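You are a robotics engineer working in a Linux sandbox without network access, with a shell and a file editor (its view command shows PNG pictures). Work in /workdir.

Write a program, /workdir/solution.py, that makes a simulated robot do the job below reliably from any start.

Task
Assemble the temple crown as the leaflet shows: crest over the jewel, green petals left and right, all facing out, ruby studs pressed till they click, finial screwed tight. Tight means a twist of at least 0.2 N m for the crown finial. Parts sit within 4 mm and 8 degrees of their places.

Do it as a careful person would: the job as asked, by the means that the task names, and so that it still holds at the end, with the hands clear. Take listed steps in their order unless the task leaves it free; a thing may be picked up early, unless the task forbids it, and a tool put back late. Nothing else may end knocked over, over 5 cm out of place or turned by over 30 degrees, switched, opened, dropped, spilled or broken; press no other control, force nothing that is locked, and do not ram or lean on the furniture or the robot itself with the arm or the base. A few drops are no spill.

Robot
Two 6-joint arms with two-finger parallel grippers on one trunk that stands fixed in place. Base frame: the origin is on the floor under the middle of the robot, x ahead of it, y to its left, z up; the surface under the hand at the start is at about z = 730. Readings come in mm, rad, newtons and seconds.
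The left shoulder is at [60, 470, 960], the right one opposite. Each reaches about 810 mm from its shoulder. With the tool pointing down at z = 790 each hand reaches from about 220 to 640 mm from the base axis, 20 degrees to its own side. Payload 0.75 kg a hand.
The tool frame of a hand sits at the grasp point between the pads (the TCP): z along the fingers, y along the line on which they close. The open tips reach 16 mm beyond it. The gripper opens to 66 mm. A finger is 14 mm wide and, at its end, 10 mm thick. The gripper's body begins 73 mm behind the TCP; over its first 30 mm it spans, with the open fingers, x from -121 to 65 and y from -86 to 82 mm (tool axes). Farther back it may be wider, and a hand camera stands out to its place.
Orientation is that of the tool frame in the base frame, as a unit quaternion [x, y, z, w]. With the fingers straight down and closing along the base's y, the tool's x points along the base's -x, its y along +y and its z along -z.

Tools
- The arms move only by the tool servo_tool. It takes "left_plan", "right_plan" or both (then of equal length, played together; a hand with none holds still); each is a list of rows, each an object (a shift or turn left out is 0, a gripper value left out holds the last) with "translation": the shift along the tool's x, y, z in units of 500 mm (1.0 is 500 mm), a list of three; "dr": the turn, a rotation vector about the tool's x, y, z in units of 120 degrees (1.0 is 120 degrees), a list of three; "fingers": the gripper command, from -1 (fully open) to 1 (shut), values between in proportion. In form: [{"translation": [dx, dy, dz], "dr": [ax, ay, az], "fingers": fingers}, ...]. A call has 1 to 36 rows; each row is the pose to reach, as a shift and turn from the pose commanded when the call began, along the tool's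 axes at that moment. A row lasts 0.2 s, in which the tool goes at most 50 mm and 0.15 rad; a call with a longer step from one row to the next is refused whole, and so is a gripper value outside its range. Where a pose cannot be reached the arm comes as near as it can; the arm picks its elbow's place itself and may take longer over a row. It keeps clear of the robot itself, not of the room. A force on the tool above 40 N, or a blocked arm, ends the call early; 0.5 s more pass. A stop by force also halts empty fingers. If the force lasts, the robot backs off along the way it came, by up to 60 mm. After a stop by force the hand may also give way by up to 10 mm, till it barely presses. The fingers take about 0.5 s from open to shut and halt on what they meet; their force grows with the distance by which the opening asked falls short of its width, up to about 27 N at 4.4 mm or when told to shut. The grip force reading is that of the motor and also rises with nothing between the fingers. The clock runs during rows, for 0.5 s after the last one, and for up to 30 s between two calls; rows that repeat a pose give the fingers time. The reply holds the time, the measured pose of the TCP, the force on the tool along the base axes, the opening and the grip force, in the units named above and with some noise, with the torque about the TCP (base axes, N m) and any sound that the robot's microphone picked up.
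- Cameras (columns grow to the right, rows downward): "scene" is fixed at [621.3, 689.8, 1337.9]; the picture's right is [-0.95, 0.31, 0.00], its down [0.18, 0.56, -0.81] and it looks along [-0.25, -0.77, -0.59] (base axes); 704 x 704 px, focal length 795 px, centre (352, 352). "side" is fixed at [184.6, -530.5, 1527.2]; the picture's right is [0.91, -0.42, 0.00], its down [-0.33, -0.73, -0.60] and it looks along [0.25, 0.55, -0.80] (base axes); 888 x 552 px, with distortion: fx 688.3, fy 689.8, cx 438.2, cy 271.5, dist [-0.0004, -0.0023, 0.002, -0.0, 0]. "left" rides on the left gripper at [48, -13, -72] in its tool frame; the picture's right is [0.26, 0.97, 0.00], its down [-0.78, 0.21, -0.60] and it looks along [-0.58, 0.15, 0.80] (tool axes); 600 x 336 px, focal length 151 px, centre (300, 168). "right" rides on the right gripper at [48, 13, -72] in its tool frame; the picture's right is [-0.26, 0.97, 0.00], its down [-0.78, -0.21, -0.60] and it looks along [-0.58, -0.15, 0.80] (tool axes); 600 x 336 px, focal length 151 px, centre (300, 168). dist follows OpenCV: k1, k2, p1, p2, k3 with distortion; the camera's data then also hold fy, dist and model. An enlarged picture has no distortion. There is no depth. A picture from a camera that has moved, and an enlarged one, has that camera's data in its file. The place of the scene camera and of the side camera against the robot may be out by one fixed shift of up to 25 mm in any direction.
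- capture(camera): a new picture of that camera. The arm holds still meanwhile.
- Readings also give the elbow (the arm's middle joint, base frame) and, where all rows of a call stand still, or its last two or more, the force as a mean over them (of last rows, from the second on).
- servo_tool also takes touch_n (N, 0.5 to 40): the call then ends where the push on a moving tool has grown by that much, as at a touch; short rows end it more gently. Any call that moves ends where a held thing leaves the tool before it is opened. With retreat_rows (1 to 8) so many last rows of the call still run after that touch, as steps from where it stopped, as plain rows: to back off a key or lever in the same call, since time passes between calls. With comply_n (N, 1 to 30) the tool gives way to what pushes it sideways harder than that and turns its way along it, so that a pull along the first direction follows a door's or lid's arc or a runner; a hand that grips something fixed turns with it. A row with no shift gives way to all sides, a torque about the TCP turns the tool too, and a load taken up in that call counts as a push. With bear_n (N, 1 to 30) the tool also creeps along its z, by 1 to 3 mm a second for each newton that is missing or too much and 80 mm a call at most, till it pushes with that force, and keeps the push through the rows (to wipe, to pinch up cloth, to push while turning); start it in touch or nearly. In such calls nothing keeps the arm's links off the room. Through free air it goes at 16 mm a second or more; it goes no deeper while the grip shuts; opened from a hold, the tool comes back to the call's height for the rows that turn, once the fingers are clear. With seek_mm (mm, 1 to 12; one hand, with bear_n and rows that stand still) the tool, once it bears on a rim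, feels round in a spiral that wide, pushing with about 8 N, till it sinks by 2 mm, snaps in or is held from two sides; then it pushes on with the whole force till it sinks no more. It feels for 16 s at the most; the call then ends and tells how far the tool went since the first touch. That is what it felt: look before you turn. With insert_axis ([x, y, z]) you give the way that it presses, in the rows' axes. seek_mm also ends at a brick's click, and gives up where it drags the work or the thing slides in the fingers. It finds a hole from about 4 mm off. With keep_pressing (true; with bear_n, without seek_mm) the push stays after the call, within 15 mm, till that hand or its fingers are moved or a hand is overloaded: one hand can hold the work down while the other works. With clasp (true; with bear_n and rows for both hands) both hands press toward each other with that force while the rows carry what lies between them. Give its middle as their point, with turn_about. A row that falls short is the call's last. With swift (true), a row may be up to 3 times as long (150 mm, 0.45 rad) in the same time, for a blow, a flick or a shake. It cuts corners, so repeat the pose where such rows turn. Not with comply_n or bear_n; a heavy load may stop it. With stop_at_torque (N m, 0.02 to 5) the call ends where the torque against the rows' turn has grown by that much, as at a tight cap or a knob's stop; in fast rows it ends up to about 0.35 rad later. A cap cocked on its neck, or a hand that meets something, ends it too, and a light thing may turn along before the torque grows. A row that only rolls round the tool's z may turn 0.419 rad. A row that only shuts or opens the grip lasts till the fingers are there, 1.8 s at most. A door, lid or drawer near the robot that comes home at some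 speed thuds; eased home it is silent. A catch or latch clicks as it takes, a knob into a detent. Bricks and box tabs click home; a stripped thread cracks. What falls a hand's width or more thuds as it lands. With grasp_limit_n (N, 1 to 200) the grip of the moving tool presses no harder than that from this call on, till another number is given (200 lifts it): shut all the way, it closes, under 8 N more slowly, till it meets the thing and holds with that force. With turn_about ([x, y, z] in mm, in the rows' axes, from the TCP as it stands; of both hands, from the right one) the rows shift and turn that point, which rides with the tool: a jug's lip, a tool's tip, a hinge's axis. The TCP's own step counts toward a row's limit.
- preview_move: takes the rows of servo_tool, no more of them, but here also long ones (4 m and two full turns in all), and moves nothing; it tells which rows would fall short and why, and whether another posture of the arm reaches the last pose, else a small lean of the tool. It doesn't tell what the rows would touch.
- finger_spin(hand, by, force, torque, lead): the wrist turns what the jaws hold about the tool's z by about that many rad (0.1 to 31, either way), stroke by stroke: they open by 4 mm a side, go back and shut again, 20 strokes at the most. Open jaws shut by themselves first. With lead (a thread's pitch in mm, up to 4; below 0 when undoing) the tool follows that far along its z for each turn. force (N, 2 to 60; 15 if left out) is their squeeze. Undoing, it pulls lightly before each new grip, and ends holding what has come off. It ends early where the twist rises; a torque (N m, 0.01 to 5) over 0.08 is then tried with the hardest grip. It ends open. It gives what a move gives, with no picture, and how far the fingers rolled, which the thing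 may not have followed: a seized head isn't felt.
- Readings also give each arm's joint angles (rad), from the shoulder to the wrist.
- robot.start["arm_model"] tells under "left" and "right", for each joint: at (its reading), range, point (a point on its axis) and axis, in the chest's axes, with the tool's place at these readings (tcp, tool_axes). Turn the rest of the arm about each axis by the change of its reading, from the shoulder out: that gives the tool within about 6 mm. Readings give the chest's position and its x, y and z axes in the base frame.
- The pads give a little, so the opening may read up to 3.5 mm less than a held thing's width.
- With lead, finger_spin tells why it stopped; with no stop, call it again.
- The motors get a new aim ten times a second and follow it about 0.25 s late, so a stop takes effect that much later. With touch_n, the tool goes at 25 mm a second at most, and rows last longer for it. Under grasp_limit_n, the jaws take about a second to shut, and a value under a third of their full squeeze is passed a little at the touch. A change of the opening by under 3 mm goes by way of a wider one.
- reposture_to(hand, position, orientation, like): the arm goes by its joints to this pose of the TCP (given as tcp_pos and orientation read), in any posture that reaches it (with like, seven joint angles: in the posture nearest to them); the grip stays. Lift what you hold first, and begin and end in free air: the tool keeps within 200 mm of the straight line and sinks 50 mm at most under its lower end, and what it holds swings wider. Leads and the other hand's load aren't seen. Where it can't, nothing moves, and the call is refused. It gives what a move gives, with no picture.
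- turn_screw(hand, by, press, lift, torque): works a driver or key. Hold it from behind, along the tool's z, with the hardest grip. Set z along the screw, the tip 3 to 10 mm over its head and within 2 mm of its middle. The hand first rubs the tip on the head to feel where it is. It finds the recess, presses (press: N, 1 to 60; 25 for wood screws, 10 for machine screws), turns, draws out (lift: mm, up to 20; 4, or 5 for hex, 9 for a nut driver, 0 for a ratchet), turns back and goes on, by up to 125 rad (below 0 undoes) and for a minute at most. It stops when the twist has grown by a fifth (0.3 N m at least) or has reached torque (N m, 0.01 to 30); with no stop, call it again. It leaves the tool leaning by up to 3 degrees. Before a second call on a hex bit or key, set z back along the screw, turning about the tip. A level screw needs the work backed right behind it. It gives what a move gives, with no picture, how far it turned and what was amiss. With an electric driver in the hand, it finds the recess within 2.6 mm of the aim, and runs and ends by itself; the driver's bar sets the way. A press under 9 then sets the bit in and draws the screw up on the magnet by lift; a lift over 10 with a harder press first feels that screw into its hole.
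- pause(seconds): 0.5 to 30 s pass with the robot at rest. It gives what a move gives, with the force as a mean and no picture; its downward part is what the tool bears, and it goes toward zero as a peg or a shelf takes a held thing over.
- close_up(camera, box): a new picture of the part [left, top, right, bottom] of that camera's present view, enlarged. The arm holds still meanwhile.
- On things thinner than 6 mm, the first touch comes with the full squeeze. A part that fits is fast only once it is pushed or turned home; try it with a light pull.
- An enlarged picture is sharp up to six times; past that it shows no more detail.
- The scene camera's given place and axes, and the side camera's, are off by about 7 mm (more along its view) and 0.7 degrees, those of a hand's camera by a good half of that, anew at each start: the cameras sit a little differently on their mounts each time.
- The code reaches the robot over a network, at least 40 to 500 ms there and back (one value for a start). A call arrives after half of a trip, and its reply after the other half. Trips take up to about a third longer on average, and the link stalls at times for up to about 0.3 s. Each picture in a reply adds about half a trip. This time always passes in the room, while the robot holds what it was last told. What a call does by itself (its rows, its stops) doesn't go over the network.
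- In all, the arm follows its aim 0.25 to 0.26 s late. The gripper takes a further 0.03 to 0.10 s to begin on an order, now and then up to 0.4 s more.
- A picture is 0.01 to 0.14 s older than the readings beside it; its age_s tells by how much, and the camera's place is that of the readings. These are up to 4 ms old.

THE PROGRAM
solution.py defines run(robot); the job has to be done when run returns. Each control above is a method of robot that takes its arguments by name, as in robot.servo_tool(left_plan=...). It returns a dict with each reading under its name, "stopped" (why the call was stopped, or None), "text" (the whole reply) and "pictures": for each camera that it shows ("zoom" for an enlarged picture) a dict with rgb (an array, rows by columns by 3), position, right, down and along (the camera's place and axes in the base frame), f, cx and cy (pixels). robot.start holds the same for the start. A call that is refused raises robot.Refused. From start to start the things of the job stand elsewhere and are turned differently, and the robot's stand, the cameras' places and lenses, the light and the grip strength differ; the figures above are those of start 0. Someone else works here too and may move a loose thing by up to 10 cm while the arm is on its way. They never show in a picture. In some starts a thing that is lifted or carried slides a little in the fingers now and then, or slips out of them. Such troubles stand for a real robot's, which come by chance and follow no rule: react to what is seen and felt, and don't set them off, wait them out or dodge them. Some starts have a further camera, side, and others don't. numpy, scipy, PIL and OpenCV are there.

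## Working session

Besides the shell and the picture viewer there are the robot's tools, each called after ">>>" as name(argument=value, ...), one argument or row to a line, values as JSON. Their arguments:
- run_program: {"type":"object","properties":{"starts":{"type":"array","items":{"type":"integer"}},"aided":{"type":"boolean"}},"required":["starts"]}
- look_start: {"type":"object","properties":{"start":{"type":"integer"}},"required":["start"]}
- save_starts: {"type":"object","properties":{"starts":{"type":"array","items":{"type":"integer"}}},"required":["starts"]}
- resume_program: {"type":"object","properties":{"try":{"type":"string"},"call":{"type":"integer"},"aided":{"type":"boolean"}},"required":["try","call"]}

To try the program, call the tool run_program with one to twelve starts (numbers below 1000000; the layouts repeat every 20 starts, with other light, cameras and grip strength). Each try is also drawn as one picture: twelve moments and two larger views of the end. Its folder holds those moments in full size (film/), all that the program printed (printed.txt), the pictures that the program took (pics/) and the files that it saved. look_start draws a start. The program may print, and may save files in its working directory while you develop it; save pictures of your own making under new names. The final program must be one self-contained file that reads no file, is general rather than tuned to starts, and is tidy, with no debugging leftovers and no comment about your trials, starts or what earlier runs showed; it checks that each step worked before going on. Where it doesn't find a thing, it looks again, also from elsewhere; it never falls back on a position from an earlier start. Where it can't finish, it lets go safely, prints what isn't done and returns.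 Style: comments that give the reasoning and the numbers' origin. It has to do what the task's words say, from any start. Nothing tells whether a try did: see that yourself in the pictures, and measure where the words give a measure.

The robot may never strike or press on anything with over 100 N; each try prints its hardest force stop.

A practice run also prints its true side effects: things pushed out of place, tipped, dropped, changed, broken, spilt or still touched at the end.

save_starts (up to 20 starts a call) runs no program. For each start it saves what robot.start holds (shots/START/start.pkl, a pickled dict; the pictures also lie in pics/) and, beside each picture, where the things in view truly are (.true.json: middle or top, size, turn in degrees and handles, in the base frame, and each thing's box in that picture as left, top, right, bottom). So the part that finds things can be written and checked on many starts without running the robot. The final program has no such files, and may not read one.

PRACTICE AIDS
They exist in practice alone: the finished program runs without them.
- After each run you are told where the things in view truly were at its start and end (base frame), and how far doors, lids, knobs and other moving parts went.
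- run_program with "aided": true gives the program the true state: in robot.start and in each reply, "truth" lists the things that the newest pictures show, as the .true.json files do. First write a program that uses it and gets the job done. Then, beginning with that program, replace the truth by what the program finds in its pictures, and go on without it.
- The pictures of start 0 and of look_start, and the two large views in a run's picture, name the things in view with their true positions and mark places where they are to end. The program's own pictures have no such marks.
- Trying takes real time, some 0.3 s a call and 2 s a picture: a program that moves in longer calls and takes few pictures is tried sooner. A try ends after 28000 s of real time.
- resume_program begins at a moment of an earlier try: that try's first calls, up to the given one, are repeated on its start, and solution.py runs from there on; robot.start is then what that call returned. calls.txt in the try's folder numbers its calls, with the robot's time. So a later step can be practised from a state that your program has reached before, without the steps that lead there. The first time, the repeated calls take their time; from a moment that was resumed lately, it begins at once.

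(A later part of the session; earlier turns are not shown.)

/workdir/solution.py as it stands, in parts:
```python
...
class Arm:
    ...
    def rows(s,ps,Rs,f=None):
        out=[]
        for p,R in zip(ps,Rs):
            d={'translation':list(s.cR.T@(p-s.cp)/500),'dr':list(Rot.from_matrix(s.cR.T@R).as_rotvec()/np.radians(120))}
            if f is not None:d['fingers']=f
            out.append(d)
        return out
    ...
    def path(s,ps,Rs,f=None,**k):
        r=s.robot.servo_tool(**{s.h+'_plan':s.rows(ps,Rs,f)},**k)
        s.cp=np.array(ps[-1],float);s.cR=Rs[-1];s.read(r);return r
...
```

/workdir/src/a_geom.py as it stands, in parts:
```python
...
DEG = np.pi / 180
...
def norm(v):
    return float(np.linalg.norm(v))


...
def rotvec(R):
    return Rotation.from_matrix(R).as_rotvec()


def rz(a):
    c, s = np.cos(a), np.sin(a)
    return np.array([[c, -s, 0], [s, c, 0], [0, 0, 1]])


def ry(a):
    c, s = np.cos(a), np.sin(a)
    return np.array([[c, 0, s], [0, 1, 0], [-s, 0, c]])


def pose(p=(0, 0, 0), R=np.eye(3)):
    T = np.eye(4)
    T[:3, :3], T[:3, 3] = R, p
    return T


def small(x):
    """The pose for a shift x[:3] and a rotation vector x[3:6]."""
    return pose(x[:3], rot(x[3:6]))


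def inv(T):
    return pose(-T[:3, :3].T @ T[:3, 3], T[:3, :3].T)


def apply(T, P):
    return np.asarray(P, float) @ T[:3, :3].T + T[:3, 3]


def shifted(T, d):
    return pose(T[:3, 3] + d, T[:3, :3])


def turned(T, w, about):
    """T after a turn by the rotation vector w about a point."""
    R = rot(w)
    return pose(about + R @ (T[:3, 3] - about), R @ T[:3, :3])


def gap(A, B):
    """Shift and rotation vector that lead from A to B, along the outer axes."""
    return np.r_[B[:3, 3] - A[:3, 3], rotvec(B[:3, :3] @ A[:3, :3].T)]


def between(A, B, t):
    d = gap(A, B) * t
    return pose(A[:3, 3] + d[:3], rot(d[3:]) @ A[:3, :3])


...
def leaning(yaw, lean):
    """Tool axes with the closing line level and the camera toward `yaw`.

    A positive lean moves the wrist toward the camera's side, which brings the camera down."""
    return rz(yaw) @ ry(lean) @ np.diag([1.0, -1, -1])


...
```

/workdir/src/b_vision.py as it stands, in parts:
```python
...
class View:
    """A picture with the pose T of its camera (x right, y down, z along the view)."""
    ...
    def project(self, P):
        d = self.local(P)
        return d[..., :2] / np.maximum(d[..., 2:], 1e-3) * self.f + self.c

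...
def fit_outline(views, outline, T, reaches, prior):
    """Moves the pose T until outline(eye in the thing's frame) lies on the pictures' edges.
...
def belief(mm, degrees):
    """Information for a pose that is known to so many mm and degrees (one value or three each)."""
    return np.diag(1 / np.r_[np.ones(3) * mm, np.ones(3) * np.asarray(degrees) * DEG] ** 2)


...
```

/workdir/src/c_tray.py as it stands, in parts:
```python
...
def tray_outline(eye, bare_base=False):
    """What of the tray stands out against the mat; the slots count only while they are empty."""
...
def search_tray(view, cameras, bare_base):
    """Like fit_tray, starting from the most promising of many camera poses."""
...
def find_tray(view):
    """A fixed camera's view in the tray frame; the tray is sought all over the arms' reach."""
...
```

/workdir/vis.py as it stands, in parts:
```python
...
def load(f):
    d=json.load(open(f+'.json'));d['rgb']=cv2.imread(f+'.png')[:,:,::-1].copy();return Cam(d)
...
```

```bash
cd /workdir; cat runs/004_start0/solution.py | sed -n '/^def run/,$p'; head -c 9000 runs/004_start0/printed.txt
```

```text
def run(robot):
    L=Arm(robot,'left');R=Arm(robot,'right')
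    log=[]
    def rec(t):
        qc=ik('right',R.cp,R.cR);qm=ik('right',R.p,R.R)
        print(t,'e',(R.p-R.cp).round(1),'qc',((qc-q0)*1000).round(0),'dq',((qm-qc)*1000).round(0),'dqj',((q6(R.q)-qc)*1000).round(0),'F',R.F,R.r['clock'])
        log.append((t,qc,qm,R.r))
    L.go([300,330,1000],DOWN)
    R0=Rz(53)@Ry(-25)@DOWN
    R.go([350,-120,930],R0);q0=ik('right',R.cp,R.cR);print(q0);rec('arr')
    for k in range(3): R.read(robot.pause(seconds=0.5));rec('pause')
    for k in range(2): R.go(R.cp);rec('hold')
    for j in range(6):
        q=q0.copy()
        for d in [1]*6+[-1]*10+[1]*4:
            q[j]+=d*[0.002,0.002,0.004,0.005,0.005,0.005][j]
            R.go(*fk('right',q));rec(f'j{j}')
    pickle.dump(log,open('log.pkl','wb'))
[ 0.86835879  0.14715742  1.8977723   0.03898241  0.6613139  -0.08213665]
arr e [-0.1  2.   5.4] qc [0. 0. 0. 0. 0. 0.] dq [  4.  -6. -10.  -4.  10.  12.] dqj [  3.  -4. -11.  -2.  11.   9.] F [-0.3  1.1  2.8] 4.4
pause e [0.  2.2 4.8] qc [0. 0. 0. 0. 0. 0.] dq [ 3. -5. -9. -0.  7.  8.] dqj [  3.  -4. -11.   1.   7.   5.] F [0.  0.7 1.8] 5.5
pause e [0.  2.  4.6] qc [0. 0. 0. 0. 0. 0.] dq [ 3. -5. -8.  0.  7.  8.] dqj [  3.  -4. -10.   1.   7.   5.] F [0.  0.3 2.5] 6.5
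pause e [-0.1  1.9  4.4] qc [0. 0. 0. 0. 0. 0.] dq [ 3. -5. -7.  0.  6.  8.] dqj [  3.  -2. -10.   1.   7.   5.] F [0.  1.1 2. ] 7.6
hold e [-0.1  1.8  4.2] qc [0. 0. 0. 0. 0. 0.] dq [ 3. -5. -7.  0.  5.  8.] dqj [  3.  -2. -10.   1.   7.   5.] F [0.3 0.9 1.3] 8.3
hold e [-0.1  1.7  4. ] qc [0. 0. 0. 0. 0. 0.] dq [ 2. -5. -6.  1.  4.  7.] dqj [  3.  -2. -10.   1.   7.   5.] F [-0.6  0.8  1.5] 9.1
j0 e [0.6 0.9 3.9] qc [ 2. -0.  0.  0.  0.  0.] dq [ 0. -5. -5.  1.  4.  7.] dqj [  1.  -2. -10.   1.   7.   5.] F [ 0.1 -0.5  1.6] 9.9
j0 e [1.7 0.7 4. ] qc [ 4.  0. -0.  0. -0.  0.] dq [-2. -4. -6.  0.  3.  5.] dqj [-1. -2. -8.  1.  4.  3.] F [0.6 0.4 1.3] 10.8
j0 e [2.3 0.1 3.3] qc [ 6. -0.  0.  0.  0.  0.] dq [-4. -4. -4.  1.  0.  1.] dqj [-3. -2. -6.  1.  2.  0.] F [1.1 1.1 2. ] 11.6
j0 e [ 2.9 -0.6  3.1] qc [ 8. -0.  0. -0.  0.  0.] dq [-6. -4. -4.  1. -1.  1.] dqj [-5. -2. -6.  1.  2.  0.] F [1.6 1.  1.8] 12.3
j0 e [ 2.3 -1.2  2.3] qc [10.  0. -0.  0. -0.  0.] dq [-6. -5.  1.  2. -4. -1.] dqj [-5. -2. -3. -1. -1.  0.] F [1.8 0.9 1.6] 13.1
j0 e [ 2.1 -1.3  2. ] qc [12. -0.  0.  0.  0.  0.] dq [-4. -5.  2. -3. -4.  4.] dqj [-4. -2. -3. -2. -1.  2.] F [1.5 1.5 1.3] 13.9
j0 e [ 1.3 -0.7  1.9] qc [10.  0. -0.  0. -0.  0.] dq [-2. -5.  2. -3. -4.  4.] dqj [-2. -2. -1. -2. -1.  2.] F [0.9 0.1 0.8] 14.7
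j0 e [ 0.5 -0.   1.8] qc [ 8. -0.  0. -0.  0.  0.] dq [-1. -5.  3.  0. -6.  1.] dqj [-0. -2. -1. -2. -1.  2.] F [-0.8 -0.2  0.9] 15.4
j0 e [-0.4  0.7  1.8] qc [ 6. -0.  0.  0.  0.  0.] dq [ 1. -4.  1.  1. -3.  0.] dqj [ 2. -2. -1. -1. -1.  2.] F [0.1 0.1 1.3] 16.2
j0 e [-1.2  1.2  1.7] qc [ 4. -0.  0. -0.  0.  0.] dq [ 4. -5.  2.  0. -4.  3.] dqj [ 4. -2. -1.  1. -1.  2.] F [-0.5  1.1  0.5] 17.0
j0 e [-1.7  1.6  1.6] qc [ 2. -0.  0.  0. -0. -0.] dq [ 4. -4.  1.  3. -1. -2.] dqj [ 4. -2. -1.  3. -1. -2.] F [0.5 1.3 1.3] 17.8
j0 e [-1.6  1.7  1.5] qc [ 0. -0.  0.  0. -0.  0.] dq [ 5. -4.  1.  1. -3. -5.] dqj [ 6. -2. -1. -1. -1. -4.] F [-0.1 -0.6  1.4] 18.5
j0 e [-1.7  1.6  1.2] qc [-2.  0.  0. -0. -0.  0.] dq [ 6. -3.  2. -2. -3. -1.] dqj [ 5. -2. -1. -1. -1. -4.] F [0.8 1.9 0.7] 19.3
j0 e [-1.2  1.5  1.5] qc [-4. -0.  0.  0. -0.  0.] dq [ 4. -3.  1.  2. -3. -3.] dqj [ 3. -2. -1.  1. -1. -2.] F [0.1 0.8 1. ] 20.1
j0 e [-1.1  1.2  1.2] qc [-6. -0.  0.  0. -0.  0.] dq [ 3. -3.  2.  3. -4. -4.] dqj [ 4. -2. -1.  3. -1. -4.] F [-0.3  0.6  1.3] 20.9
j0 e [-1.4  1.5  1.1] qc [-8. -0.  0.  0. -0.  0.] dq [ 5. -3.  2. -3. -4. -2.] dqj [ 6. -2. -1. -1. -1. -4.] F [ 0.7 -0.3  1.1] 21.6
j0 e [-1.1  0.8  1. ] qc [-6. -0.  0.  0. -0. -0.] dq [ 2. -3.  2.  4. -2. -4.] dqj [ 2. -2. -1.  3. -0. -4.] F [-1.2 -2.1  0.6] 22.4
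j0 e [-0.4  0.3  1. ] qc [-4. -0.  0.  0. -0. -0.] dq [-0. -3.  2.  4. -2. -4.] dqj [-0. -2. -1.  3. -0. -4.] F [-1.5 -0.6  0.9] 23.2
j0 e [ 0.5 -0.8  0.9] qc [-2. -0.  0.  0. -0.  0.] dq [-3. -3.  2.  2. -1. -5.] dqj [-2. -2. -1.  1. -0. -4.] F [-0.9 -2.4  1.4] 24.0
j0 e [ 1.3 -1.5  0.9] qc [ 0. -0.  0.  0. -0. -0.] dq [-4. -3.  1. -1. -0. -2.] dqj [-4. -2. -1. -1. -0. -4.] F [-0.4 -1.4  1.5] 24.7
j1 e [ 1.3 -1.5  1.7] qc [-0.  2.  0.  0. -0. -0.] dq [-4. -5.  2. -1. -1. -2.] dqj [-4. -2. -1. -1. -0. -4.] F [ 0.1 -1.4  0.2] 25.5
j1 e [ 1.2 -1.7  1. ] qc [ 0.  4.  0.  0. -0. -0.] dq [-4. -4.  2. -1.  1. -4.] dqj [-4. -1. -1. -1.  2. -4.] F [-2.  -2.8  0.2] 26.3
j1 e [ 0.7 -1.9  0.7] qc [ 0.  6.  0.  0. -0.  0.] dq [-4. -3.  0. -2.  6. -0.] dqj [-4. -1. -1.  1.  6. -4.] F [-1.4 -2.  -0.1] 27.1
j1 e [ 0.8 -1.7  1.6] qc [ 0.  8.  0.  0. -0.  0.] dq [-3. -4. -0. -2.  6.  0.] dqj [-4. -3. -1.  1.  6. -4.] F [-0.2 -0.6  1. ] 27.8
j1 e [ 0.8 -1.7  2.5] qc [ 0. 10.  0.  0. -0.  0.] dq [-3. -6. -0. -2.  6.  0.] dqj [-4. -5. -1.  1.  6. -4.] F [-1.4 -1.   1.4] 28.6
j1 e [ 1.4 -1.1  3.1] qc [-0. 12.  0.  0. -0. -0.] dq [-4. -8.  1. -1. -1. -1.] dqj [-4. -5. -1.  1.  2. -4.] F [-0.8 -1.2  2.1] 29.4
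j1 e [ 1.4 -1.   2.1] qc [ 0. 10.  0.  0. -0.  0.] dq [-3. -5.  0. -1. -1. -1.] dqj [-4. -3. -1.  1. -0. -4.] F [-1.2 -2.  -0.1] 30.2
j1 e [ 1.4 -1.   1.1] qc [ 0.  8.  0. -0. -0.  0.] dq [-3. -3.  1. -1. -1. -1.] dqj [-4. -1. -1.  1. -0. -4.] F [ 0.5 -1.1  0.3] 30.9
j1 e [ 0.4 -1.8 -0.1] qc [ 0.  6.  0.  0. -0. -0.] dq [-3. -1.  0. -1.  6. -0.] dqj [-2.  1. -1.  1.  6. -4.] F [-1.8 -2.3 -0.7] 31.7
j1 e [ 0.4 -1.8 -1. ] qc [ 0.  4.  0.  0. -0. -0.] dq [-3.  1.  0. -1.  6. -0.] dqj [-2.  3. -1.  1.  7. -4.] F [ 0.8 -0.6 -0.5] 32.5
j1 e [ 0.3 -1.8 -1.9] qc [ 0.  2.  0.  0. -0.  0.] dq [-3.  3. -0. -1.  6. -0.] dqj [-2.  5. -1.  1.  6. -4.] F [-0.4 -0.1 -1.2] 33.3
j1 e [ 0.  -2.1 -3. ] qc [ 0. -0.  0. -0. -0.  0.] dq [-3.  5.  0.  1.  7. -1.] dqj [-2.  7. -3.  1.  9. -4.] F [-0.2 -1.3 -1.1] 34.0
j1 e [-0.3 -2.4 -4. ] qc [ 0. -2.  0.  0. -0. -0.] dq [-2.  6.  2. -3.  8.  2.] dqj [-2.  9. -3.  1. 11. -4.] F [ 0.5 -0.5 -1. ] 34.8
j1 e [ 0.5 -2.7 -4.8] qc [-0. -4.  0.  0. -0. -0.] dq [-3.  9.  0. -5.  7. -1.] dqj [-2. 11. -3. -6.  9.  0.] F [ 2.2  0.9 -0.9] 35.7
j1 e [-0.  -2.4 -5.6] qc [ 0. -6.  0.  0. -0. -0.] dq [-3. 10.  2. -0.  5. -1.] dqj [-2. 13. -3. -1.  9.  0.] F [-0.2 -0.1 -2.3] 36.5
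j1 e [-0.4 -2.6 -6.8] qc [ 0. -8.  0.  0. -0. -0.] dq [-3. 13. -0. -1. 11. -0.] dqj [-2. 15. -3. -1. 13.  0.] F [ 1.7  0.8 -1.9] 37.2
j1 e [-0.4 -2.5 -5.7] qc [ 0. -6.  0.  0. -0.  0.] dq [-3. 11. -1. -1. 11. -0.] dqj [-2. 13. -3. -1. 13.  0.] F [ 1.9  0.  -0.6] 38.0
j1 e [-0.2 -2.2 -4.5] qc [-0. -4.  0.  0. -0. -0.] dq [-2.  9. -1. -2. 10. -0.] dqj [-2. 11. -3. -1. 13.  0.] F [ 0.2  0.5 -0.8] 38.8
j1 e [ 0.6 -1.3 -2.8] qc [-0. -2.  0.  0. -0. -0.] dq [-3.  6. -2.  1.  5. -2.] dqj [-2.  7. -3. -1.  6.  0.] F [-1.   0.4 -0.3] 39.6
j1 e [ 0.9 -0.8 -1.4] qc [ 0. -0.  0.  0. -0.  0.] dq [-3.  3. -1.  2.  1. -3.] dqj [-2.  5. -3. -1.  2.  0.] F [-0.3  1.3  0.7] 40.4
j2 e [ 2.4  0.2 -0.1] qc [ 0. -0.  4.  0. -0.  0.] dq [-2.  4. -5. -6. -2.  1.] dqj [-2.  5. -7. -6. -0.  0.] F [ 0.5  1.2 -0.7] 41.1
j2 e [2.9 1.4 1.2] qc [ 0. -0.  8.  0. -0.  0.] dq [-4.  4. -8.  3. -3. -2.] dqj [ -2.   5. -11.  -1.  -0.   2.] F [1.8 1.8 0.5] 41.9
j2 e [2.3 1.  0.7] qc [-0. -0. 12.  0. -0. -0.] dq [-2.  4. -7.  0. -1.  1.] dqj [-2.  5. -9. -1. -0.  2.] F [1.7 1.7 0. ] 42.7
j2 e [3.  0.4 1.1] qc [-0. -0. 16.  0. -0. -0.] dq [ -1.   3.  -7. -13.  -1.  12.] dqj [ -1.   5. -10.  -9.   2.   9.] F [2.2 0.3 0.9] 43.5
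j2 e [2.6 1.2 1.3] qc [-0. -0. 20.  0. -0. -0.] dq [-1.  4. -9. -6.  1.  8.] dqj [ -1.   5. -10.  -9.   2.  10.] F [1.4 0.5 0.6] 44.2
j2 e [2.3 1.4 1.1] qc [ 0. -0. 24.  0. -0.  0.] dq [-1.  4. -8. -2. -0. 10.] dqj [ -1.   5. -11.  -4.  -0.  10.] F [1.2 1.8 0.8] 45.0
j2 e [ 1.1  0.  -0.6] qc [-0. -0. 20.  0. -0. -0.] dq [-1.  4. -3. -2.  1.  6.] dqj [-1.  5. -5. -4.  4.  9.] F [ 0.7  0.7 -1. ] 45.8
j2 e [-0.6 -1.3 -2.2] qc [-0. -0. 16.  0. -0. -0.] dq [ 0.  4. -0. -4.  7. 10.] dqj [-1.  5. -3. -2.  7.  7.] F [-2.1 -2.6 -0.5] 46.6
j2 e [-1.3 -1.3 -3. ] qc [-0. -0. 12.  0. -0. -0.] dq [-1.  4.  3.  3.  3.  6.] dqj [-1.  5. -1.  3.  7.  7.] F [-0.8 -1.1 -0.6] 47.3
j2 e [-1.6 -1.9 -3.9] qc [ 0. -0.  8.  0. -0.  0.] dq [-1.  4.  6.  4.  3. -1.] dqj [-1.  5.  3.  3.  2.  0.] F [-1.7 -1.4 -0.6] 48.1
j2 e [-2.2 -1.9 -4.4] qc [ 0. -0.  4.  0. -0.  0.] dq [1. 3. 8. 1. 1. 3.] dqj [-1.  5.  6.  3.  4. -2.] F [-2.1 -1.2 -3.1] 48.9
j2 e [-2.1 -2.8 -5.4] qc [ 0. -0.  0.  0. -0.  0.] dq [-0.  4.  9. -2.  2. -1.] dqj [-1.  5.  8. -1.  2. -2.] F [-0.4 -1.5 -1.2] 49.7
j2 e [-1.5 -2.5 -4.5] qc [-0. -0. -4.  0. -0. -0.] dq [-0.  4.  8. -2.  2. -2.] dqj [-1.  5.  5. -2.  4. -2.] F [-2.4 -1.6 -1.2] 50.5
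j2 e [-2.  -1.7 -4.5] qc [-0. -0. -8.  0. -0. -0.] dq [-0.  4.  7.  4.  1. -2.] dqj [-1.  5.  4.  3.  4. -2.] F [-0.8 -0.6 -0.3] 51.2
j2 e [-1.8 -2.5 -5.2] qc [  0.  -0. -12.   0.  -0.  -0.] dq [ 0.  4. 11. -2. -2.  1.] dqj [-1.  5.  8. -1. -0. -2.] F [-0.2 -2.8 -0.8] 52.0
j2 e [-1.9 -2.4 -5.1] qc [  0.  -0. -16.   0.  -0.   0.] dq [-0.  4.  9.  0. -0. -2.] dqj [ 1.  5.  6. -1.  2. -2.] F [-2.3 -2.5 -0.6] 52.8
j2 e [-0.9 -1.4 -3.3] qc [  0.  -0. -12.   0.  -0.  -0.] dq [ 0.  4.  4. -3.  2.  1.] dqj [-1.  5.  2. -2.  4. -2.] F [-0.8 -1.  -0.9] 53.5
j2 e [ 0.5  0.4 -1.6] qc [-0. -0. -8.  0. -0. -0.] dq [-0.  4.  1. -0. -6. -1.] dqj [-1.  5. -2. -1. -3. -2.] F [1.1 2.1 0.4] 54.3
j2 e [-0.3  1.2 -0.7] qc [-0. -0. -4.  0. -0. -0.] dq [ 0.  5. -5.  7.  4. -3.] dqj [ 1.  5. -6.  8.  4. -5.] F [0.3 0.3 0. ] 55.1
j2 e [0.7 1.8 0.7] qc [ 0. -0.  0.  0. -0. -0.] dq [ 0.  4. -7.  5.  2. -6.] dqj [ -1.   5. -10.   5.   4.  -5.] F [0.8 2.2 0.3] 55.9
j3 e [1.  0.8 0.4] qc [-0. -0.  0.  5. -0. -0.] dq [-1.  3. -6.  0.  3. -5.] dqj [ -1.   5. -10.   1.   6.  -5.] F
```

```bash
cd /workdir; python3 - <<'E'
import re
s=open('src/a_geom.py').read()
s=s.replace('''def rz(a):
    c, s = np.cos(a), np.sin(a)
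    return np.array([[c, -s, 0], [s, c, 0], [0, 0, 1]])


def ry(a):
    c, s = np.cos(a), np.sin(a)
    return np.array([[c, 0, s], [0, 1, 0], [-s, 0, c]])


def pose(p=(0, 0, 0), R=np.eye(3)):
    T = np.eye(4)
    T[:3, :3], T[:3, 3] = R, p
    return T
''','''def plane_turn(a, i, j):
    """Rotations by the angles a (one or many) that carry axis i toward axis j."""
    R = np.zeros(np.shape(a) + (3, 3)) + np.eye(3)
    R[..., i, i] = R[..., j, j] = np.cos(a)
    R[..., j, i], R[..., i, j] = np.sin(a), -np.sin(a)
    return R


def rx(a):
    return plane_turn(a, 1, 2)


def ry(a):
    return plane_turn(a, 2, 0)


def rz(a):
    return plane_turn(a, 0, 1)


def pose(p=(0, 0, 0), R=np.eye(3)):
    T = np.zeros(np.broadcast_shapes(np.shape(p)[:-1], R.shape[:-2]) + (4, 4))
    T[..., :3, :3], T[..., :3, 3], T[..., 3, 3] = R, p, 1
    return T
''')
s=s.replace('''    return pose(-T[:3, :3].T @ T[:3, 3], T[:3, :3].T)
''','''    R = np.swapaxes(T[..., :3, :3], -1, -2)
    return pose(-(R @ T[..., :3, 3:])[..., 0], R)
''')
s=s.replace('''    return pose(T[:3, 3] + d, T[:3, :3])
''','''    return pose(T[..., :3, 3] + d, T[..., :3, :3])
''')
s=s.replace('''    return np.r_[B[:3, 3] - A[:3, 3], rotvec(B[:3, :3] @ A[:3, :3].T)]
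''','''    turn = B[..., :3, :3] @ np.swapaxes(A[..., :3, :3], -1, -2)
    return np.concatenate([B[..., :3, 3] - A[..., :3, 3], rotvec(turn)], -1)
''')
open('src/a_geom.py','w').write(s)
E
cat > src/e_arm.py <<'E'
# ---------------------------------------------------------------------------------------------
# The arms.  Link lengths and joint ranges are those of robot.start["arm_model"].
# ---------------------------------------------------------------------------------------------

UPPER_ARM, FOREARM, HAND = np.array([60.0, 0, 300]), 300.0, 199.7
# Joint angles that are used: inside the ranges, and away from a straight or folded elbow and from
# a straight wrist, where the arm follows badly.
LOWEST = np.array([-2.5, -0.65, 0.55, -2.6, 0.3, -2.9])
HIGHEST = np.array([2.5, 1.15, 2.5, 2.6, 2.1, 2.9])
# Friction lets each joint rest this far on either side of its aim (rad); the lower end of what
# small steps to and fro show, since making up for too much would overshoot.
PLAY = np.array([4, 5, 7, 4, 4, 4]) * 1e-3


def forward(q):
    """Tool poses in the shoulder's frame, for one or many sets of six joint angles."""
    q = np.moveaxis(np.asarray(q, float), -1, 0)
    upper = rz(q[0]) @ ry(q[1])
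    fore = upper @ ry(q[2])
    hand = fore @ rz(q[3]) @ ry(q[4]) @ rz(q[5])
    return pose(upper @ UPPER_ARM + fore[..., 2] * FOREARM + hand[..., 2] * HAND, hand)


def backward(T):
    """Joint angles with the elbow up; beyond the reach the elbow comes out straight."""
    wrist = T[..., :3, 3] - T[..., :3, 2] * HAND
    upper, crank = norm(UPPER_ARM), np.arctan2(UPPER_ARM[0], UPPER_ARM[2])
    bend = np.arccos(np.clip(((wrist ** 2).sum(-1) - upper ** 2 - FOREARM ** 2) / (2 * upper * FOREARM), -1, 1))
    waist = np.arctan2(wrist[..., 1], wrist[..., 0])
    shoulder = (np.arctan2(np.hypot(wrist[..., 0], wrist[..., 1]), wrist[..., 2]) - crank
                - np.arctan2(FOREARM * np.sin(bend), upper + FOREARM * np.cos(bend)))
    M = ry(-shoulder - bend - crank) @ rz(-waist) @ T[..., :3, :3]
    return np.stack([waist, shoulder, bend + crank, np.arctan2(M[..., 1, 2], M[..., 0, 2]),
                     np.arccos(np.clip(M[..., 2, 2], -1, 1)), np.arctan2(M[..., 2, 1], -M[..., 2, 0])], -1)


def slack(q):
    """How far the joints stay inside the angles that are used (rad); below 0 outside them."""
    return np.minimum(q - LOWEST, HIGHEST - q).min(-1)


class Arm:
    """One arm with its hand camera.  Poses are true ones, in the tray frame; joint angles are as read."""

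    # How far the joints' zeros (6), the shoulder's frame (6) and the camera's mount (6) may be off.
    DOUBT = np.r_[0.01, 0.01, 0.02, 0.05, 0.05, 0.05, [15] * 3, [0.01] * 3, [4] * 3, [0.007] * 3]

    def __init__(self, robot, side, tray):
        self.robot, self.side, self.reply = robot, side, robot.start
        self.shoulder = np.add(robot.start["chest position"], robot.start["arm_model"][side]["point"][1])
        self.root = inv(tray) @ pose(self.shoulder)
        self.mount = inv(self.read_pose()) @ View(robot.start["pictures"][side]).told
        self.errors, self.sightings, self.nudge = np.zeros(18), [], np.eye(4)
        self.opening = 66.0
        self.resume()

    # --- readings and the calibrated model ---

    def read(self, name):
        return self.reply[f"{self.side}_{name}"]

    def read_pose(self):
        return pose(self.read("tcp_pos"), Rotation.from_quat(self.read("orientation")).as_matrix())

    @property
    def q(self):
        return backward(shifted(self.read_pose(), -self.shoulder))

    @property
    def width(self):
        return self.read("gripper_width")

    @property
    def tool(self):
        return self.tool_at(self.q)

    @property
    def lens(self):
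        """The camera's pose in the tool frame."""
        return self.mount @ small(self.errors[12:])

    def tool_at(self, q):
        return self.nudge @ self.root @ small(self.errors[6:12]) @ forward(q + self.errors[:6])

    def joints_for(self, T):
        return backward(inv(self.nudge @ self.root @ small(self.errors[6:12])) @ T) - self.errors[:6]

    def learn(self, view, information):
        """Fits the arm's errors to all views of the tray so far, of which this is the newest."""
        # What the model can't follow: about 0.3 mm and 0.1 degrees at the tool.
        lever = np.eye(6)
        lever[:3, 3:] = np.cross(self.tool[:3, 3], np.eye(3)).T
        rest = lever @ np.linalg.inv(belief(0.3, 0.1)) @ lever.T
        weight = np.linalg.inv(np.linalg.inv(information) + rest)
        self.sightings.append((self.q, inv(view.T), np.linalg.cholesky(weight).T))
        q, tray, roots = (np.array(column) for column in zip(*self.sightings))

        def misfit(e):
            return gap(np.eye(4), self.root @ small(e[6:12]) @ forward(q + e[:6]) @ self.mount @ small(e[12:]) @ tray)

        def residuals(e):
            r = (roots @ misfit(e)[..., None])[..., 0]
            r /= (1 + (r ** 2).sum(1, keepdims=True) / 25) ** 0.25  # one bad fit mustn't spoil the rest
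            return np.r_[r.ravel(), e / self.DOUBT]

        self.errors = least_squares(residuals, self.errors, x_scale=self.DOUBT, method="lm").x
        # That rest holds for poses near this one, so it is made up for until the next view.
        self.nudge = small(-rest @ weight @ misfit(self.errors)[-1])

    # --- pictures ---

    def picture(self, at=None, zoom=1):
        """A view from the hand camera, enlarged about the point `at`."""
        whole = View(self.robot.start["pictures"][self.side], self.tool @ self.lens)
        half = whole.size / zoom / 2
        middle = whole.size / 2 if at is None else np.clip(whole.project(at), half, whole.size - half)
        self.reply = self.robot.close_up(camera=self.side, box=np.r_[middle - half, middle + half].tolist())
        view = View(self.reply["pictures"]["zoom"], self.tool @ self.lens)
        view.fingers = [planes @ self.lens for planes in finger_planes(self.width, margin=2.5)]
        return view

    # --- moves ---

    def resume(self):
        """Takes up the robot's own aim, after the robot has set that by itself."""
        self.aim = self.goal = self.q
        self.sag, self.edge = np.zeros(6), np.zeros(6)

    def follow(self, goals, opening=None, **options):
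        """Leads the joints through the goals, a row each, and makes up for sag and friction."""
        aims = []
        for goal in goals:
            self.edge = np.where(np.abs(goal - self.goal) > 1e-4, np.sign(goal - self.goal), self.edge)
            self.goal = goal
            aims.append(goal + self.sag + PLAY * self.edge)
        if opening is not None:
            self.opening = opening
        for first in range(0, len(aims), 36):
            part = aims[first:first + 36]
            steps = gap(np.eye(4), inv(forward(self.aim)) @ forward(part))
            plan = [{"translation": (s[:3] / 500).tolist(), "dr": (s[3:] / (120 * DEG)).tolist(),
                     "fingers": float(np.clip(1 - self.opening / 33, -1, 1))} for s in steps]
            self.reply = self.robot.servo_tool(**{self.side + "_plan": plan}, **options)
            self.aim = part[-1]
            if self.reply["stopped"]:
                self.resume()
                return False
        return True

    def swing(self, corners, step=35.0, **options):
        """Goes through these joint angles, straight in joint space, and eases off at both ends."""
        corners = np.array([self.goal] + list(corners))
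        fine = np.vstack([np.linspace(a, b, 30) for a, b in zip(corners, corners[1:])])
        T = forward(fine)
        d = gap(T[:-1], T[1:])
        # A row may go 50 mm and turn 0.15 rad; the rest is left for the change of friction.
        cost = np.maximum(np.linalg.norm(d[:, :3], axis=1) / step, np.linalg.norm(d[:, 3:], axis=1) / 0.115)
        way = np.r_[0, np.cumsum(cost + 1e-9)]
        count = int(way[-1]) + 2
        at = np.interp(np.arange(1, count + 1), [0, 1, count - 1, count], [0, 0.5, count - 1.5, count - 1])
        goals = np.array([np.interp(at / (count - 1) * way[-1], way, column) for column in fine.T]).T
        return self.follow(goals, **options)

    def glide(self, T, step=10.0, rest=0, **options):
        """Goes straight to the pose T, at so many mm a row, and rests there for some rows."""
        start = self.tool_at(self.goal)
        d = gap(start, T)
        count = int(max(norm(d[:3]) / step, norm(d[3:]) / 0.1)) + 1
        along = np.minimum(np.arange(1, count + rest + 1) / count, 1)
        return self.follow([self.joints_for(between(start, T, t)) for t in along], **options)

    def miss(self, T, point=(0, 0, 0)):
        """Where a point that rides with the tool is, from where it would be at the pose T."""
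        return apply(self.tool, point) - apply(T, point)

    def settle(self, T, within=0.7, point=(0, 0, 0), tries=6):
        """In free air, corrects the aim until that point is so many mm from its place."""
        goal = self.joints_for(T)
        for _ in range(tries):
            if norm(self.miss(T, point)) < within and norm(gap(self.tool, T)[3:]) < DEG:
                return True
            # Start from the reading; a joint that is nearly right isn't taken across its play.
            self.sag, self.goal = self.sag + self.goal - self.q, self.q
            close = (np.abs(goal - self.q) < [4e-4, 4e-4, 6e-4, 2e-3, 1.5e-3, 4e-3])
            self.follow([np.where(close, self.q, goal)])
        return norm(self.miss(T, point)) < within
E
cat > src/d_hand.py <<'E'
# ---------------------------------------------------------------------------------------------
# The gripper's shape in the tool frame, as convex pieces; measured in pictures of the hands.
# ---------------------------------------------------------------------------------------------

def box(x, y, z):
    return np.array(list(itertools.product(x, y, z)), float)


def hull_planes(P):
    """Rows (outward normal, offset) of the convex hull, without repeats."""
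    return np.unique(ConvexHull(P).equations.round(4), axis=0)


# The finger on the +y side when shut, in two lengths; the cuts are at z = 16, -35 and -73.
FINGER = [hull_planes(np.vstack([box((-5, 5), (0, 2.5), [16]), box((-22, 17), (3, 25), [-35])])),
          hull_planes(np.vstack([box((-22, 17), (3, 25), [-35]), box((-29, 26), (3, 28), (-52, -73))]))]


def finger_planes(width, margin=0.0):
    """The planes of both fingers' pieces at this opening, grown by a margin."""
    pieces = []
    for planes, side in itertools.product(FINGER, (1, -1)):
        moved = planes * [1, side, 1, 1]
        moved[:, 3] -= planes[:, 1] * width / 2 + margin
        pieces.append(moved)
    return pieces
E
cat > build.sh <<'E'
#!/bin/bash
# build.sh [tail file]: concatenates the sources (and a development tail) into solution.py
cd /workdir
python3 - "$@" <<'P'
import sys,glob
parts=[open(f).read().strip('\n') for f in sorted(glob.glob('src/[a-z]_*.py'))+sys.argv[1:]]
open('solution.py','w').write('\n\n\n'.join(parts)+'\n')
P
python3 -m py_compile solution.py
E
chmod +x build.sh; mkdir -p dev
cat > dev/x1.py <<'E'
import time, pickle, os
np.set_printoptions(precision=2, suppress=True, linewidth=200)
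def run(robot):
    t0=time.time(); LOG=open('log.txt','w')
    def P(*a): print(*a,file=LOG,flush=True)
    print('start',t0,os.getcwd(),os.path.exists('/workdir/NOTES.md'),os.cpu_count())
    fixed,fit=find_tray(View(robot.start['pictures']['scene']))
    tray=fixed.told@inv(fixed.T); P('tray',tray[:3,3],rotvec(tray[:3,:3]),fit.share)
    tray=pose([tray[0,3],tray[1,3],745])
    arms={s:Arm(robot,s,tray) for s in ('left','right')}
    rng=np.random.default_rng(0)
    for side,sg in (('right',-1),('left',1)):
        A=arms[side];O=arms['left' if sg<0 else 'right']
        O.swing([np.array([sg*0.3,-0.3,1.8,0,1.5,0])])
        for n in range(8):
            while True:
                tg=np.array([60,-130,20.]) if (sg<0 and n%2) else np.array([30,0,30.])
                d=tg-A.root[:3,3];az=np.arctan2(d[1],d[0])
                R=rz(az+rng.uniform(-50,50)*DEG)@ry(-rng.uniform(0,40)*DEG)@rz(rng.uniform(-130,130)*DEG*min(n,1))@np.diag([-1.,1,-1])
                cam=pose(R=R)@A.lens
                T=pose(tg-cam[:3,2]*rng.uniform(250,330)-cam[:3,3],R)
                q=A.joints_for(T)
                if slack(q)>0.1 and A.tool_at(np.linspace(A.q,q,20))[:,2,3].min()>min(215,A.tool[2,3]-3):break
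            A.swing([q]); A.follow([q])
            v=A.picture()
            k=np.arange(-12,12.1,2)*DEG if n<1 else np.arange(-6,6.1,2)*DEG if n<3 else np.zeros(1)
            cams=np.array([turned(v.T,np.array(w),A.tool[:3,3]) for w in itertools.product(k,k,k)])
            v2,f=search_tray(v,cams,True)
            z=A.picture(tg,2.5); z=z.at(v2.T)
            f=fit_outline([v2,z],lambda e:tray_outline(e,True),np.eye(4),[4,3,2,2],belief(30,10))
            v2=v2.at(inv(f.T)@v2.T)
            g=gap(A.tool,v2.T@inv(A.lens))
            A.learn(v2,f.information)
            g2=gap(A.tool,v2.T@inv(A.lens))
            P(side,n,'hits',f.hits,round(f.share,2),'pred',g[:3],g[3:]/DEG,'after',g2[:3],g2[3:]/DEG,'nudge',apply(A.nudge,A.tool[:3,3])-A.tool[:3,3],'arr',(A.q-q)*1000)
        P('errors',A.errors[:6]*1000,A.errors[6:9],A.errors[9:12]*1000,A.errors[12:15],A.errors[15:]*1000)
        for n in range(4):
            while True:
                T=pose([rng.uniform(-60,100),sg*rng.uniform(100,200),215],leaning(rng.uniform(-3,3),rng.uniform(-.5,.5)))
                if slack(A.joints_for(shifted(T,-40*Z)))>0.1 and slack(A.joints_for(T))>0.05: break
            A.swing([A.joints_for(T)]);P('arrive',A.goal,A.miss(T))
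            for dz in (-25,-4,-4,-4):
                T=shifted(T,dz*Z);A.glide(T,5);P(' glide',dz,A.miss(T),(A.q-A.goal)*1000)
                if dz==-25:
                  for k in range(6):
                    A.settle(T,0.01,tries=1);P('  settle',A.miss(T),(A.q-A.joints_for(T))*1000,A.edge)
            A.glide(shifted(T,40*Z))
    print('end',time.time(),time.time()-t0,A.reply['clock'])
E
./build.sh dev/x1.py; cat > dev/mock.py <<'E'
import pickle,sys,numpy as np
exec(open('/workdir/solution.py').read())
s=pickle.load(open('/workdir/shots/0/start.pkl','rb'))
class R: start=s
A=Arm(R,'left',pose([392,-26,745]));print(A.q,s['left_joint angles'],A.mount.round(3),A.tool.round(2), gap(A.tool,A.tool_at(A.joints_for(A.tool))))
print([len(p) for p in FINGER])
E
python3 dev/mock.py
```

```text
[-0.79  0.45  1.26  0.    1.46 -0.79] [0.789, 0.449, 0.0, 1.253, 0.0, 1.464, 0.785] [[  0.26  -0.78  -0.58  47.43]
 [  0.97   0.2    0.15 -11.79]
 [ -0.    -0.6    0.8  -72.17]
 [  0.     0.     0.     1.  ]] [[ -1.     0.    -0.02   3.6 ]
 [  0.     1.     0.02 158.3 ]
 [  0.02   0.02  -1.   220.5 ]
 [  0.     0.     0.     1.  ]] [-0.  0.  0. -0. -0.  0.]
[6, 9]
```

>>> run_program(
  starts=[0,3,12],
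)

```text
start 0: the program crashed; ended at 11 s after 4 calls; force stops 0; side effects: none; picture: runs/007_start0/film.png
truly, at the start (base frame, mm): red petal middle [342.0, -176.0, 780.0], turned -90.0 degrees; green petal middle [342.0, -246.0, 780.0], turned -90.0 degrees; red petal middle [342.0, -316.0, 780.0], turned -90.0 degrees; red petal middle [412.0, -176.0, 780.0], turned -90.0 degrees; red petal middle [412.0, -246.0, 780.0], turned -90.0 degrees; green petal middle [412.0, -316.0, 780.0], turned -90.0 degrees; gold crest middle [492.0, -186.0, 791.0], turned -90.0 degrees; halo middle [567.0, -301.0, 828.0], turned -90.0 degrees; wide tier middle [447.0, 105.0, 773.0], turned -7.0 degrees; round tier middle [314.0, 336.0, 761.0], turned 153.0 degrees; beaded ring middle [535.0, 222.0, 751.0], turned 102.0 degrees; small tier middle [493.0, 327.0, 758.0], turned 6.0 degrees; ruby stud middle [522.0, 24.0, 760.0], turned -90.0 degrees; ruby stud middle [522.0, -26.0, 760.0], turned -90.0 degrees; ruby stud middle [522.0, -76.0, 760.0], turned -90.0 degrees; ruby stud middle [572.0, 24.0, 760.0], turned -90.0 degrees
truly, at the end (base frame, mm): red petal middle [342.0, -176.0, 780.0], turned -90.0 degrees; green petal middle [342.0, -246.0, 780.0], turned -90.0 degrees; red petal middle [342.0, -316.0, 780.0], turned -90.0 degrees; red petal middle [412.0, -176.0, 780.0], turned -90.0 degrees; red petal middle [412.0, -246.0, 780.0], turned -90.0 degrees; green petal middle [412.0, -316.0, 780.0], turned -90.0 degrees; gold crest middle [492.0, -186.0, 791.0], turned -90.0 degrees; halo middle [567.0, -301.0, 828.0], turned -90.0 degrees; wide tier middle [447.0, 105.0, 773.0], turned -7.0 degrees; round tier middle [314.0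, 336.0, 761.0], turned 153.0 degrees; beaded ring middle [535.0, 222.0, 751.0], turned 102.0 degrees; small tier middle [493.0, 327.0, 758.0], turned 6.0 degrees; ruby stud middle [522.0, 24.0, 760.0], turned -90.0 degrees; ruby stud middle [522.0, -26.0, 760.0], turned -90.0 degrees; ruby stud middle [522.0, -76.0, 760.0], turned -90.0 degrees; ruby stud middle [572.0, 24.0, 760.0], turned -90.0 degrees
start 1797843458.1878307 /workdir/runs/007_start0 True 2
Traceback (most recent call last):
  File "solution.py", line 652, in run
    v=A.picture()
  File "solution.py", line 557, in picture
    view = View(self.reply["pictures"]["zoom"], self.tool @ self.lens)
                                                ^^^^^^^^^
  File "solution.py", line 514, in tool
    return self.tool_at(self.q)
                        ^^^^^^
  File "solution.py", line 506, in q
    return backward(shifted(self.read_pose(), -self.shoulder))
                            ~~~~~~~~~~~~~~^^
  File "solution.py", line 502, in read_pose
    return pose(self.read("tcp_pos"), Rotation.from_quat(self.read("orientation")).as_matrix())
                ~~~~~~~~~^^^^^^^^^^^
  File "solution.py", line 499, in read
    return self.reply[f"{self.side}_{name}"]
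           ~~~~~~~~~~^^^^^^^^^^^^^^^^^^^^^^^
KeyError: 'right_tcp_pos'

start 3: the program crashed; ended at 11 s after 4 calls; force stops 0; side effects: none; picture: runs/007_start3/film.png
truly, at the start (base frame, mm): red petal middle [292.0, -126.0, 780.0], turned -90.0 degrees; green petal middle [292.0, -196.0, 780.0], turned -90.0 degrees; red petal middle [292.0, -266.0, 780.0], turned -90.0 degrees; red petal middle [362.0, -126.0, 780.0], turned -90.0 degrees; red petal middle [362.0, -196.0, 780.0], turned -90.0 degrees; green petal middle [362.0, -266.0, 780.0], turned -90.0 degrees; gold crest middle [442.0, -136.0, 791.0], turned -90.0 degrees; halo middle [517.0, -251.0, 828.0], turned -90.0 degrees; wide tier middle [314.0, 192.0, 773.0], turned -61.0 degrees; round tier middle [467.0, 379.0, 761.0], turned -24.0 degrees; beaded ring middle [549.0, 115.0, 751.0], turned -91.0 degrees; small tier middle [562.0, -84.0, 758.0], turned -60.0 degrees; ruby stud middle [472.0, 74.0, 760.0], turned -90.0 degrees; ruby stud middle [472.0, 24.0, 760.0], turned -90.0 degrees; ruby stud middle [472.0, -26.0, 760.0], turned -90.0 degrees; ruby stud middle [522.0, 74.0, 760.0], turned -90.0 degrees
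truly, at the end (base frame, mm): red petal middle [292.0, -126.0, 780.0], turned -90.0 degrees; green petal middle [292.0, -196.0, 780.0], turned -90.0 degrees; red petal middle [292.0, -266.0, 780.0], turned -90.0 degrees; red petal middle [362.0, -126.0, 780.0], turned -90.0 degrees; red petal middle [362.0, -196.0, 780.0], turned -90.0 degrees; green petal middle [362.0, -266.0, 780.0], turned -90.0 degrees; gold crest middle [442.0, -136.0, 791.0], turned -90.0 degrees; halo middle [517.0, -251.0, 828.0], turned -90.0 degrees; wide tier middle [314.0, 192.0, 773.0], turned -61.0 degrees; round tier middle [467.0, 379.0, 761.0], turned -24.0 degrees; beaded ring middle [549.0, 115.0, 751.0], turned -91.0 degrees; small tier middle [562.0, -84.0, 758.0], turned -60.0 degrees; ruby stud middle [472.0, 74.0, 760.0], turned -90.0 degrees; ruby stud middle [472.0, 24.0, 760.0], turned -90.0 degrees; ruby stud middle [472.0, -26.0, 760.0], turned -90.0 degrees; ruby stud middle [522.0, 74.0, 760.0], turned -90.0 degrees
start 1797843458.5340557 /workdir/runs/007_start3 True 2
Traceback (most recent call last):
  File "solution.py", line 652, in run
    v=A.picture()
  File "solution.py", line 557, in picture
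    view = View(self.reply["pictures"]["zoom"], self.tool @ self.lens)
                                                ^^^^^^^^^
  File "solution.py", line 514, in tool
    return self.tool_at(self.q)
                        ^^^^^^
  File "solution.py", line 506, in q
    return backward(shifted(self.read_pose(), -self.shoulder))
                            ~~~~~~~~~~~~~~^^
  File "solution.py", line 502, in read_pose
    return pose(self.read("tcp_pos"), Rotation.from_quat(self.read("orientation")).as_matrix())
                ~~~~~~~~~^^^^^^^^^^^
  File "solution.py", line 499, in read
    return self.reply[f"{self.side}_{name}"]
           ~~~~~~~~~~^^^^^^^^^^^^^^^^^^^^^^^
KeyError: 'right_tcp_pos'

start 12: the program crashed; ended at 13 s after 4 calls; force stops 0; side effects: none; picture: runs/007_start12/film.png
truly, at the start (base frame, mm): red petal middle [342.0, -226.0, 780.0], turned -90.0 degrees; green petal middle [342.0, -296.0, 780.0], turned -90.0 degrees; red petal middle [342.0, -366.0, 780.0], turned -90.0 degrees; red petal middle [412.0, -226.0, 780.0], turned -90.0 degrees; red petal middle [412.0, -296.0, 780.0], turned -90.0 degrees; green petal middle [412.0, -366.0, 780.0], turned -90.0 degrees; gold crest middle [492.0, -236.0, 791.0], turned -90.0 degrees; halo middle [567.0, -351.0, 828.0], turned -90.0 degrees; wide tier middle [437.0, 324.0, 767.0], turned 102.0 degrees; round tier middle [344.0, 120.0, 761.0], turned 109.0 degrees; beaded ring middle [572.0, 146.0, 751.0], turned -78.0 degrees; small tier middle [470.0, 168.0, 758.0], turned -72.0 degrees; ruby stud middle [522.0, -26.0, 760.0], turned -90.0 degrees; ruby stud middle [522.0, -76.0, 760.0], turned -90.0 degrees; ruby stud middle [522.0, -126.0, 760.0],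 turned -90.0 degrees; ruby stud middle [572.0, -26.0, 760.0], turned -90.0 degrees
truly, at the end (base frame, mm): red petal middle [342.0, -226.0, 780.0], turned -90.0 degrees; green petal middle [342.0, -296.0, 780.0], turned -90.0 degrees; red petal middle [342.0, -366.0, 780.0], turned -90.0 degrees; red petal middle [412.0, -226.0, 780.0], turned -90.0 degrees; red petal middle [412.0, -296.0, 780.0], turned -90.0 degrees; green petal middle [412.0, -366.0, 780.0], turned -90.0 degrees; gold crest middle [492.0, -236.0, 791.0], turned -90.0 degrees; halo middle [567.0, -351.0, 828.0], turned -90.0 degrees; wide tier middle [437.0, 324.0, 767.0], turned 102.0 degrees; round tier middle [344.0, 120.0, 761.0], turned 109.0 degrees; beaded ring middle [572.0, 146.0, 751.0], turned -78.0 degrees; small tier middle [470.0, 168.0, 758.0], turned -72.0 degrees; ruby stud middle [522.0, -26.0, 760.0], turned -90.0 degrees; ruby stud middle [522.0, -76.0, 760.0], turned -90.0 degrees; ruby stud middle [522.0, -126.0, 760.0], turned -90.0 degrees; ruby stud middle [572.0, -26.0, 760.0], turned -90.0 degrees
start 1797843458.3726027 /workdir/runs/007_start12 True 2
Traceback (most recent call last):
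  File "solution.py", line 652, in run
    v=A.picture()
  File "solution.py", line 557, in picture
    view = View(self.reply["pictures"]["zoom"], self.tool @ self.lens)
                                                ^^^^^^^^^
  File "solution.py", line 514, in tool
    return self.tool_at(self.q)
                        ^^^^^^
  File "solution.py", line 506, in q
    return backward(shifted(self.read_pose(), -self.shoulder))
                            ~~~~~~~~~~~~~~^^
  File "solution.py", line 502, in read_pose
    return pose(self.read("tcp_pos"), Rotation.from_quat(self.read("orientation")).as_matrix())
                ~~~~~~~~~^^^^^^^^^^^
  File "solution.py", line 499, in read
    return self.reply[f"{self.side}_{name}"]
           ~~~~~~~~~~^^^^^^^^^^^^^^^^^^^^^^^
KeyError: 'right_tcp_pos'
```

```bash
cd /workdir; python3 - <<'E'
s=open('src/e_arm.py').read()
s=s.replace('''        self.mount = inv(self.read_pose()) @ View(robot.start["pictures"][side]).told
        self.errors, self.sightings, self.nudge = np.zeros(18), [], np.eye(4)
        self.opening = 66.0
        self.resume()
''','''        self.errors, self.sightings, self.nudge = np.zeros(18), [], np.eye(4)
        self.opening = 66.0
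        self.take(robot.start)
        # A picture tells the tool's pose too, by its camera's; the two readings differ by a fixed shift.
        told = View(robot.start["pictures"][side]).told
        self.mount = pose([48.35, 12.8 if side == "right" else -12.8, -72.4], forward(self.q)[:3, :3].T @ told[:3, :3])
        self.bias = forward(self.q)[:3, 3] - (told @ inv(self.mount))[:3, 3]
        self.resume()
''')
s=s.replace('''    def read_pose(self):
        return pose(self.read("tcp_pos"), Rotation.from_quat(self.read("orientation")).as_matrix())

    @property
    def q(self):
        return backward(shifted(self.read_pose(), -self.shoulder))
''','''    def take(self, reply):
        self.reply = reply
        self.q = backward(pose(self.read("tcp_pos") - self.shoulder,
                               Rotation.from_quat(self.read("orientation")).as_matrix()))
''')
s=s.replace("self.robot, self.side, self.reply = robot, side, robot.start","self.robot, self.side = robot, side")
s=s.replace('''        self.reply = self.robot.close_up(camera=self.side, box=np.r_[middle - half, middle + half].tolist())
        view = View(self.reply["pictures"]["zoom"], self.tool @ self.lens)
''','''        reply = self.robot.close_up(camera=self.side, box=np.r_[middle - half, middle + half].tolist())
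        view = View(reply["pictures"]["zoom"])
        self.q = backward(shifted(view.told @ inv(self.mount), self.bias))
        view.T = self.tool @ self.lens
''')
s=s.replace('''self.reply = self.robot.servo_tool(**{self.side + "_plan": plan}, **options)''','''self.take(self.robot.servo_tool(**{self.side + "_plan": plan}, **options))''')
open('src/e_arm.py','w').write(s)
E
sed -i 's/z=A.picture(tg,2.5); z=z.at(v2.T)/z=A.picture(tg,2.5); D=v2.T@inv(v.T); z=z.at(D@z.T)/; s/v2=v2.at(inv(f.T)@v2.T)/v2=z.at(inv(f.T)@z.T)/' dev/x1.py
./build.sh dev/x1.py; python3 dev/mock.py | head -3
```

```text
[-0.79  0.45  1.26  0.    1.46 -0.79] [0.789, 0.449, 0.0, 1.253, 0.0, 1.464, 0.785] [[  0.26  -0.78  -0.58  48.35]
 [  0.97   0.2    0.15 -12.8 ]
 [ -0.    -0.6    0.8  -72.4 ]
```

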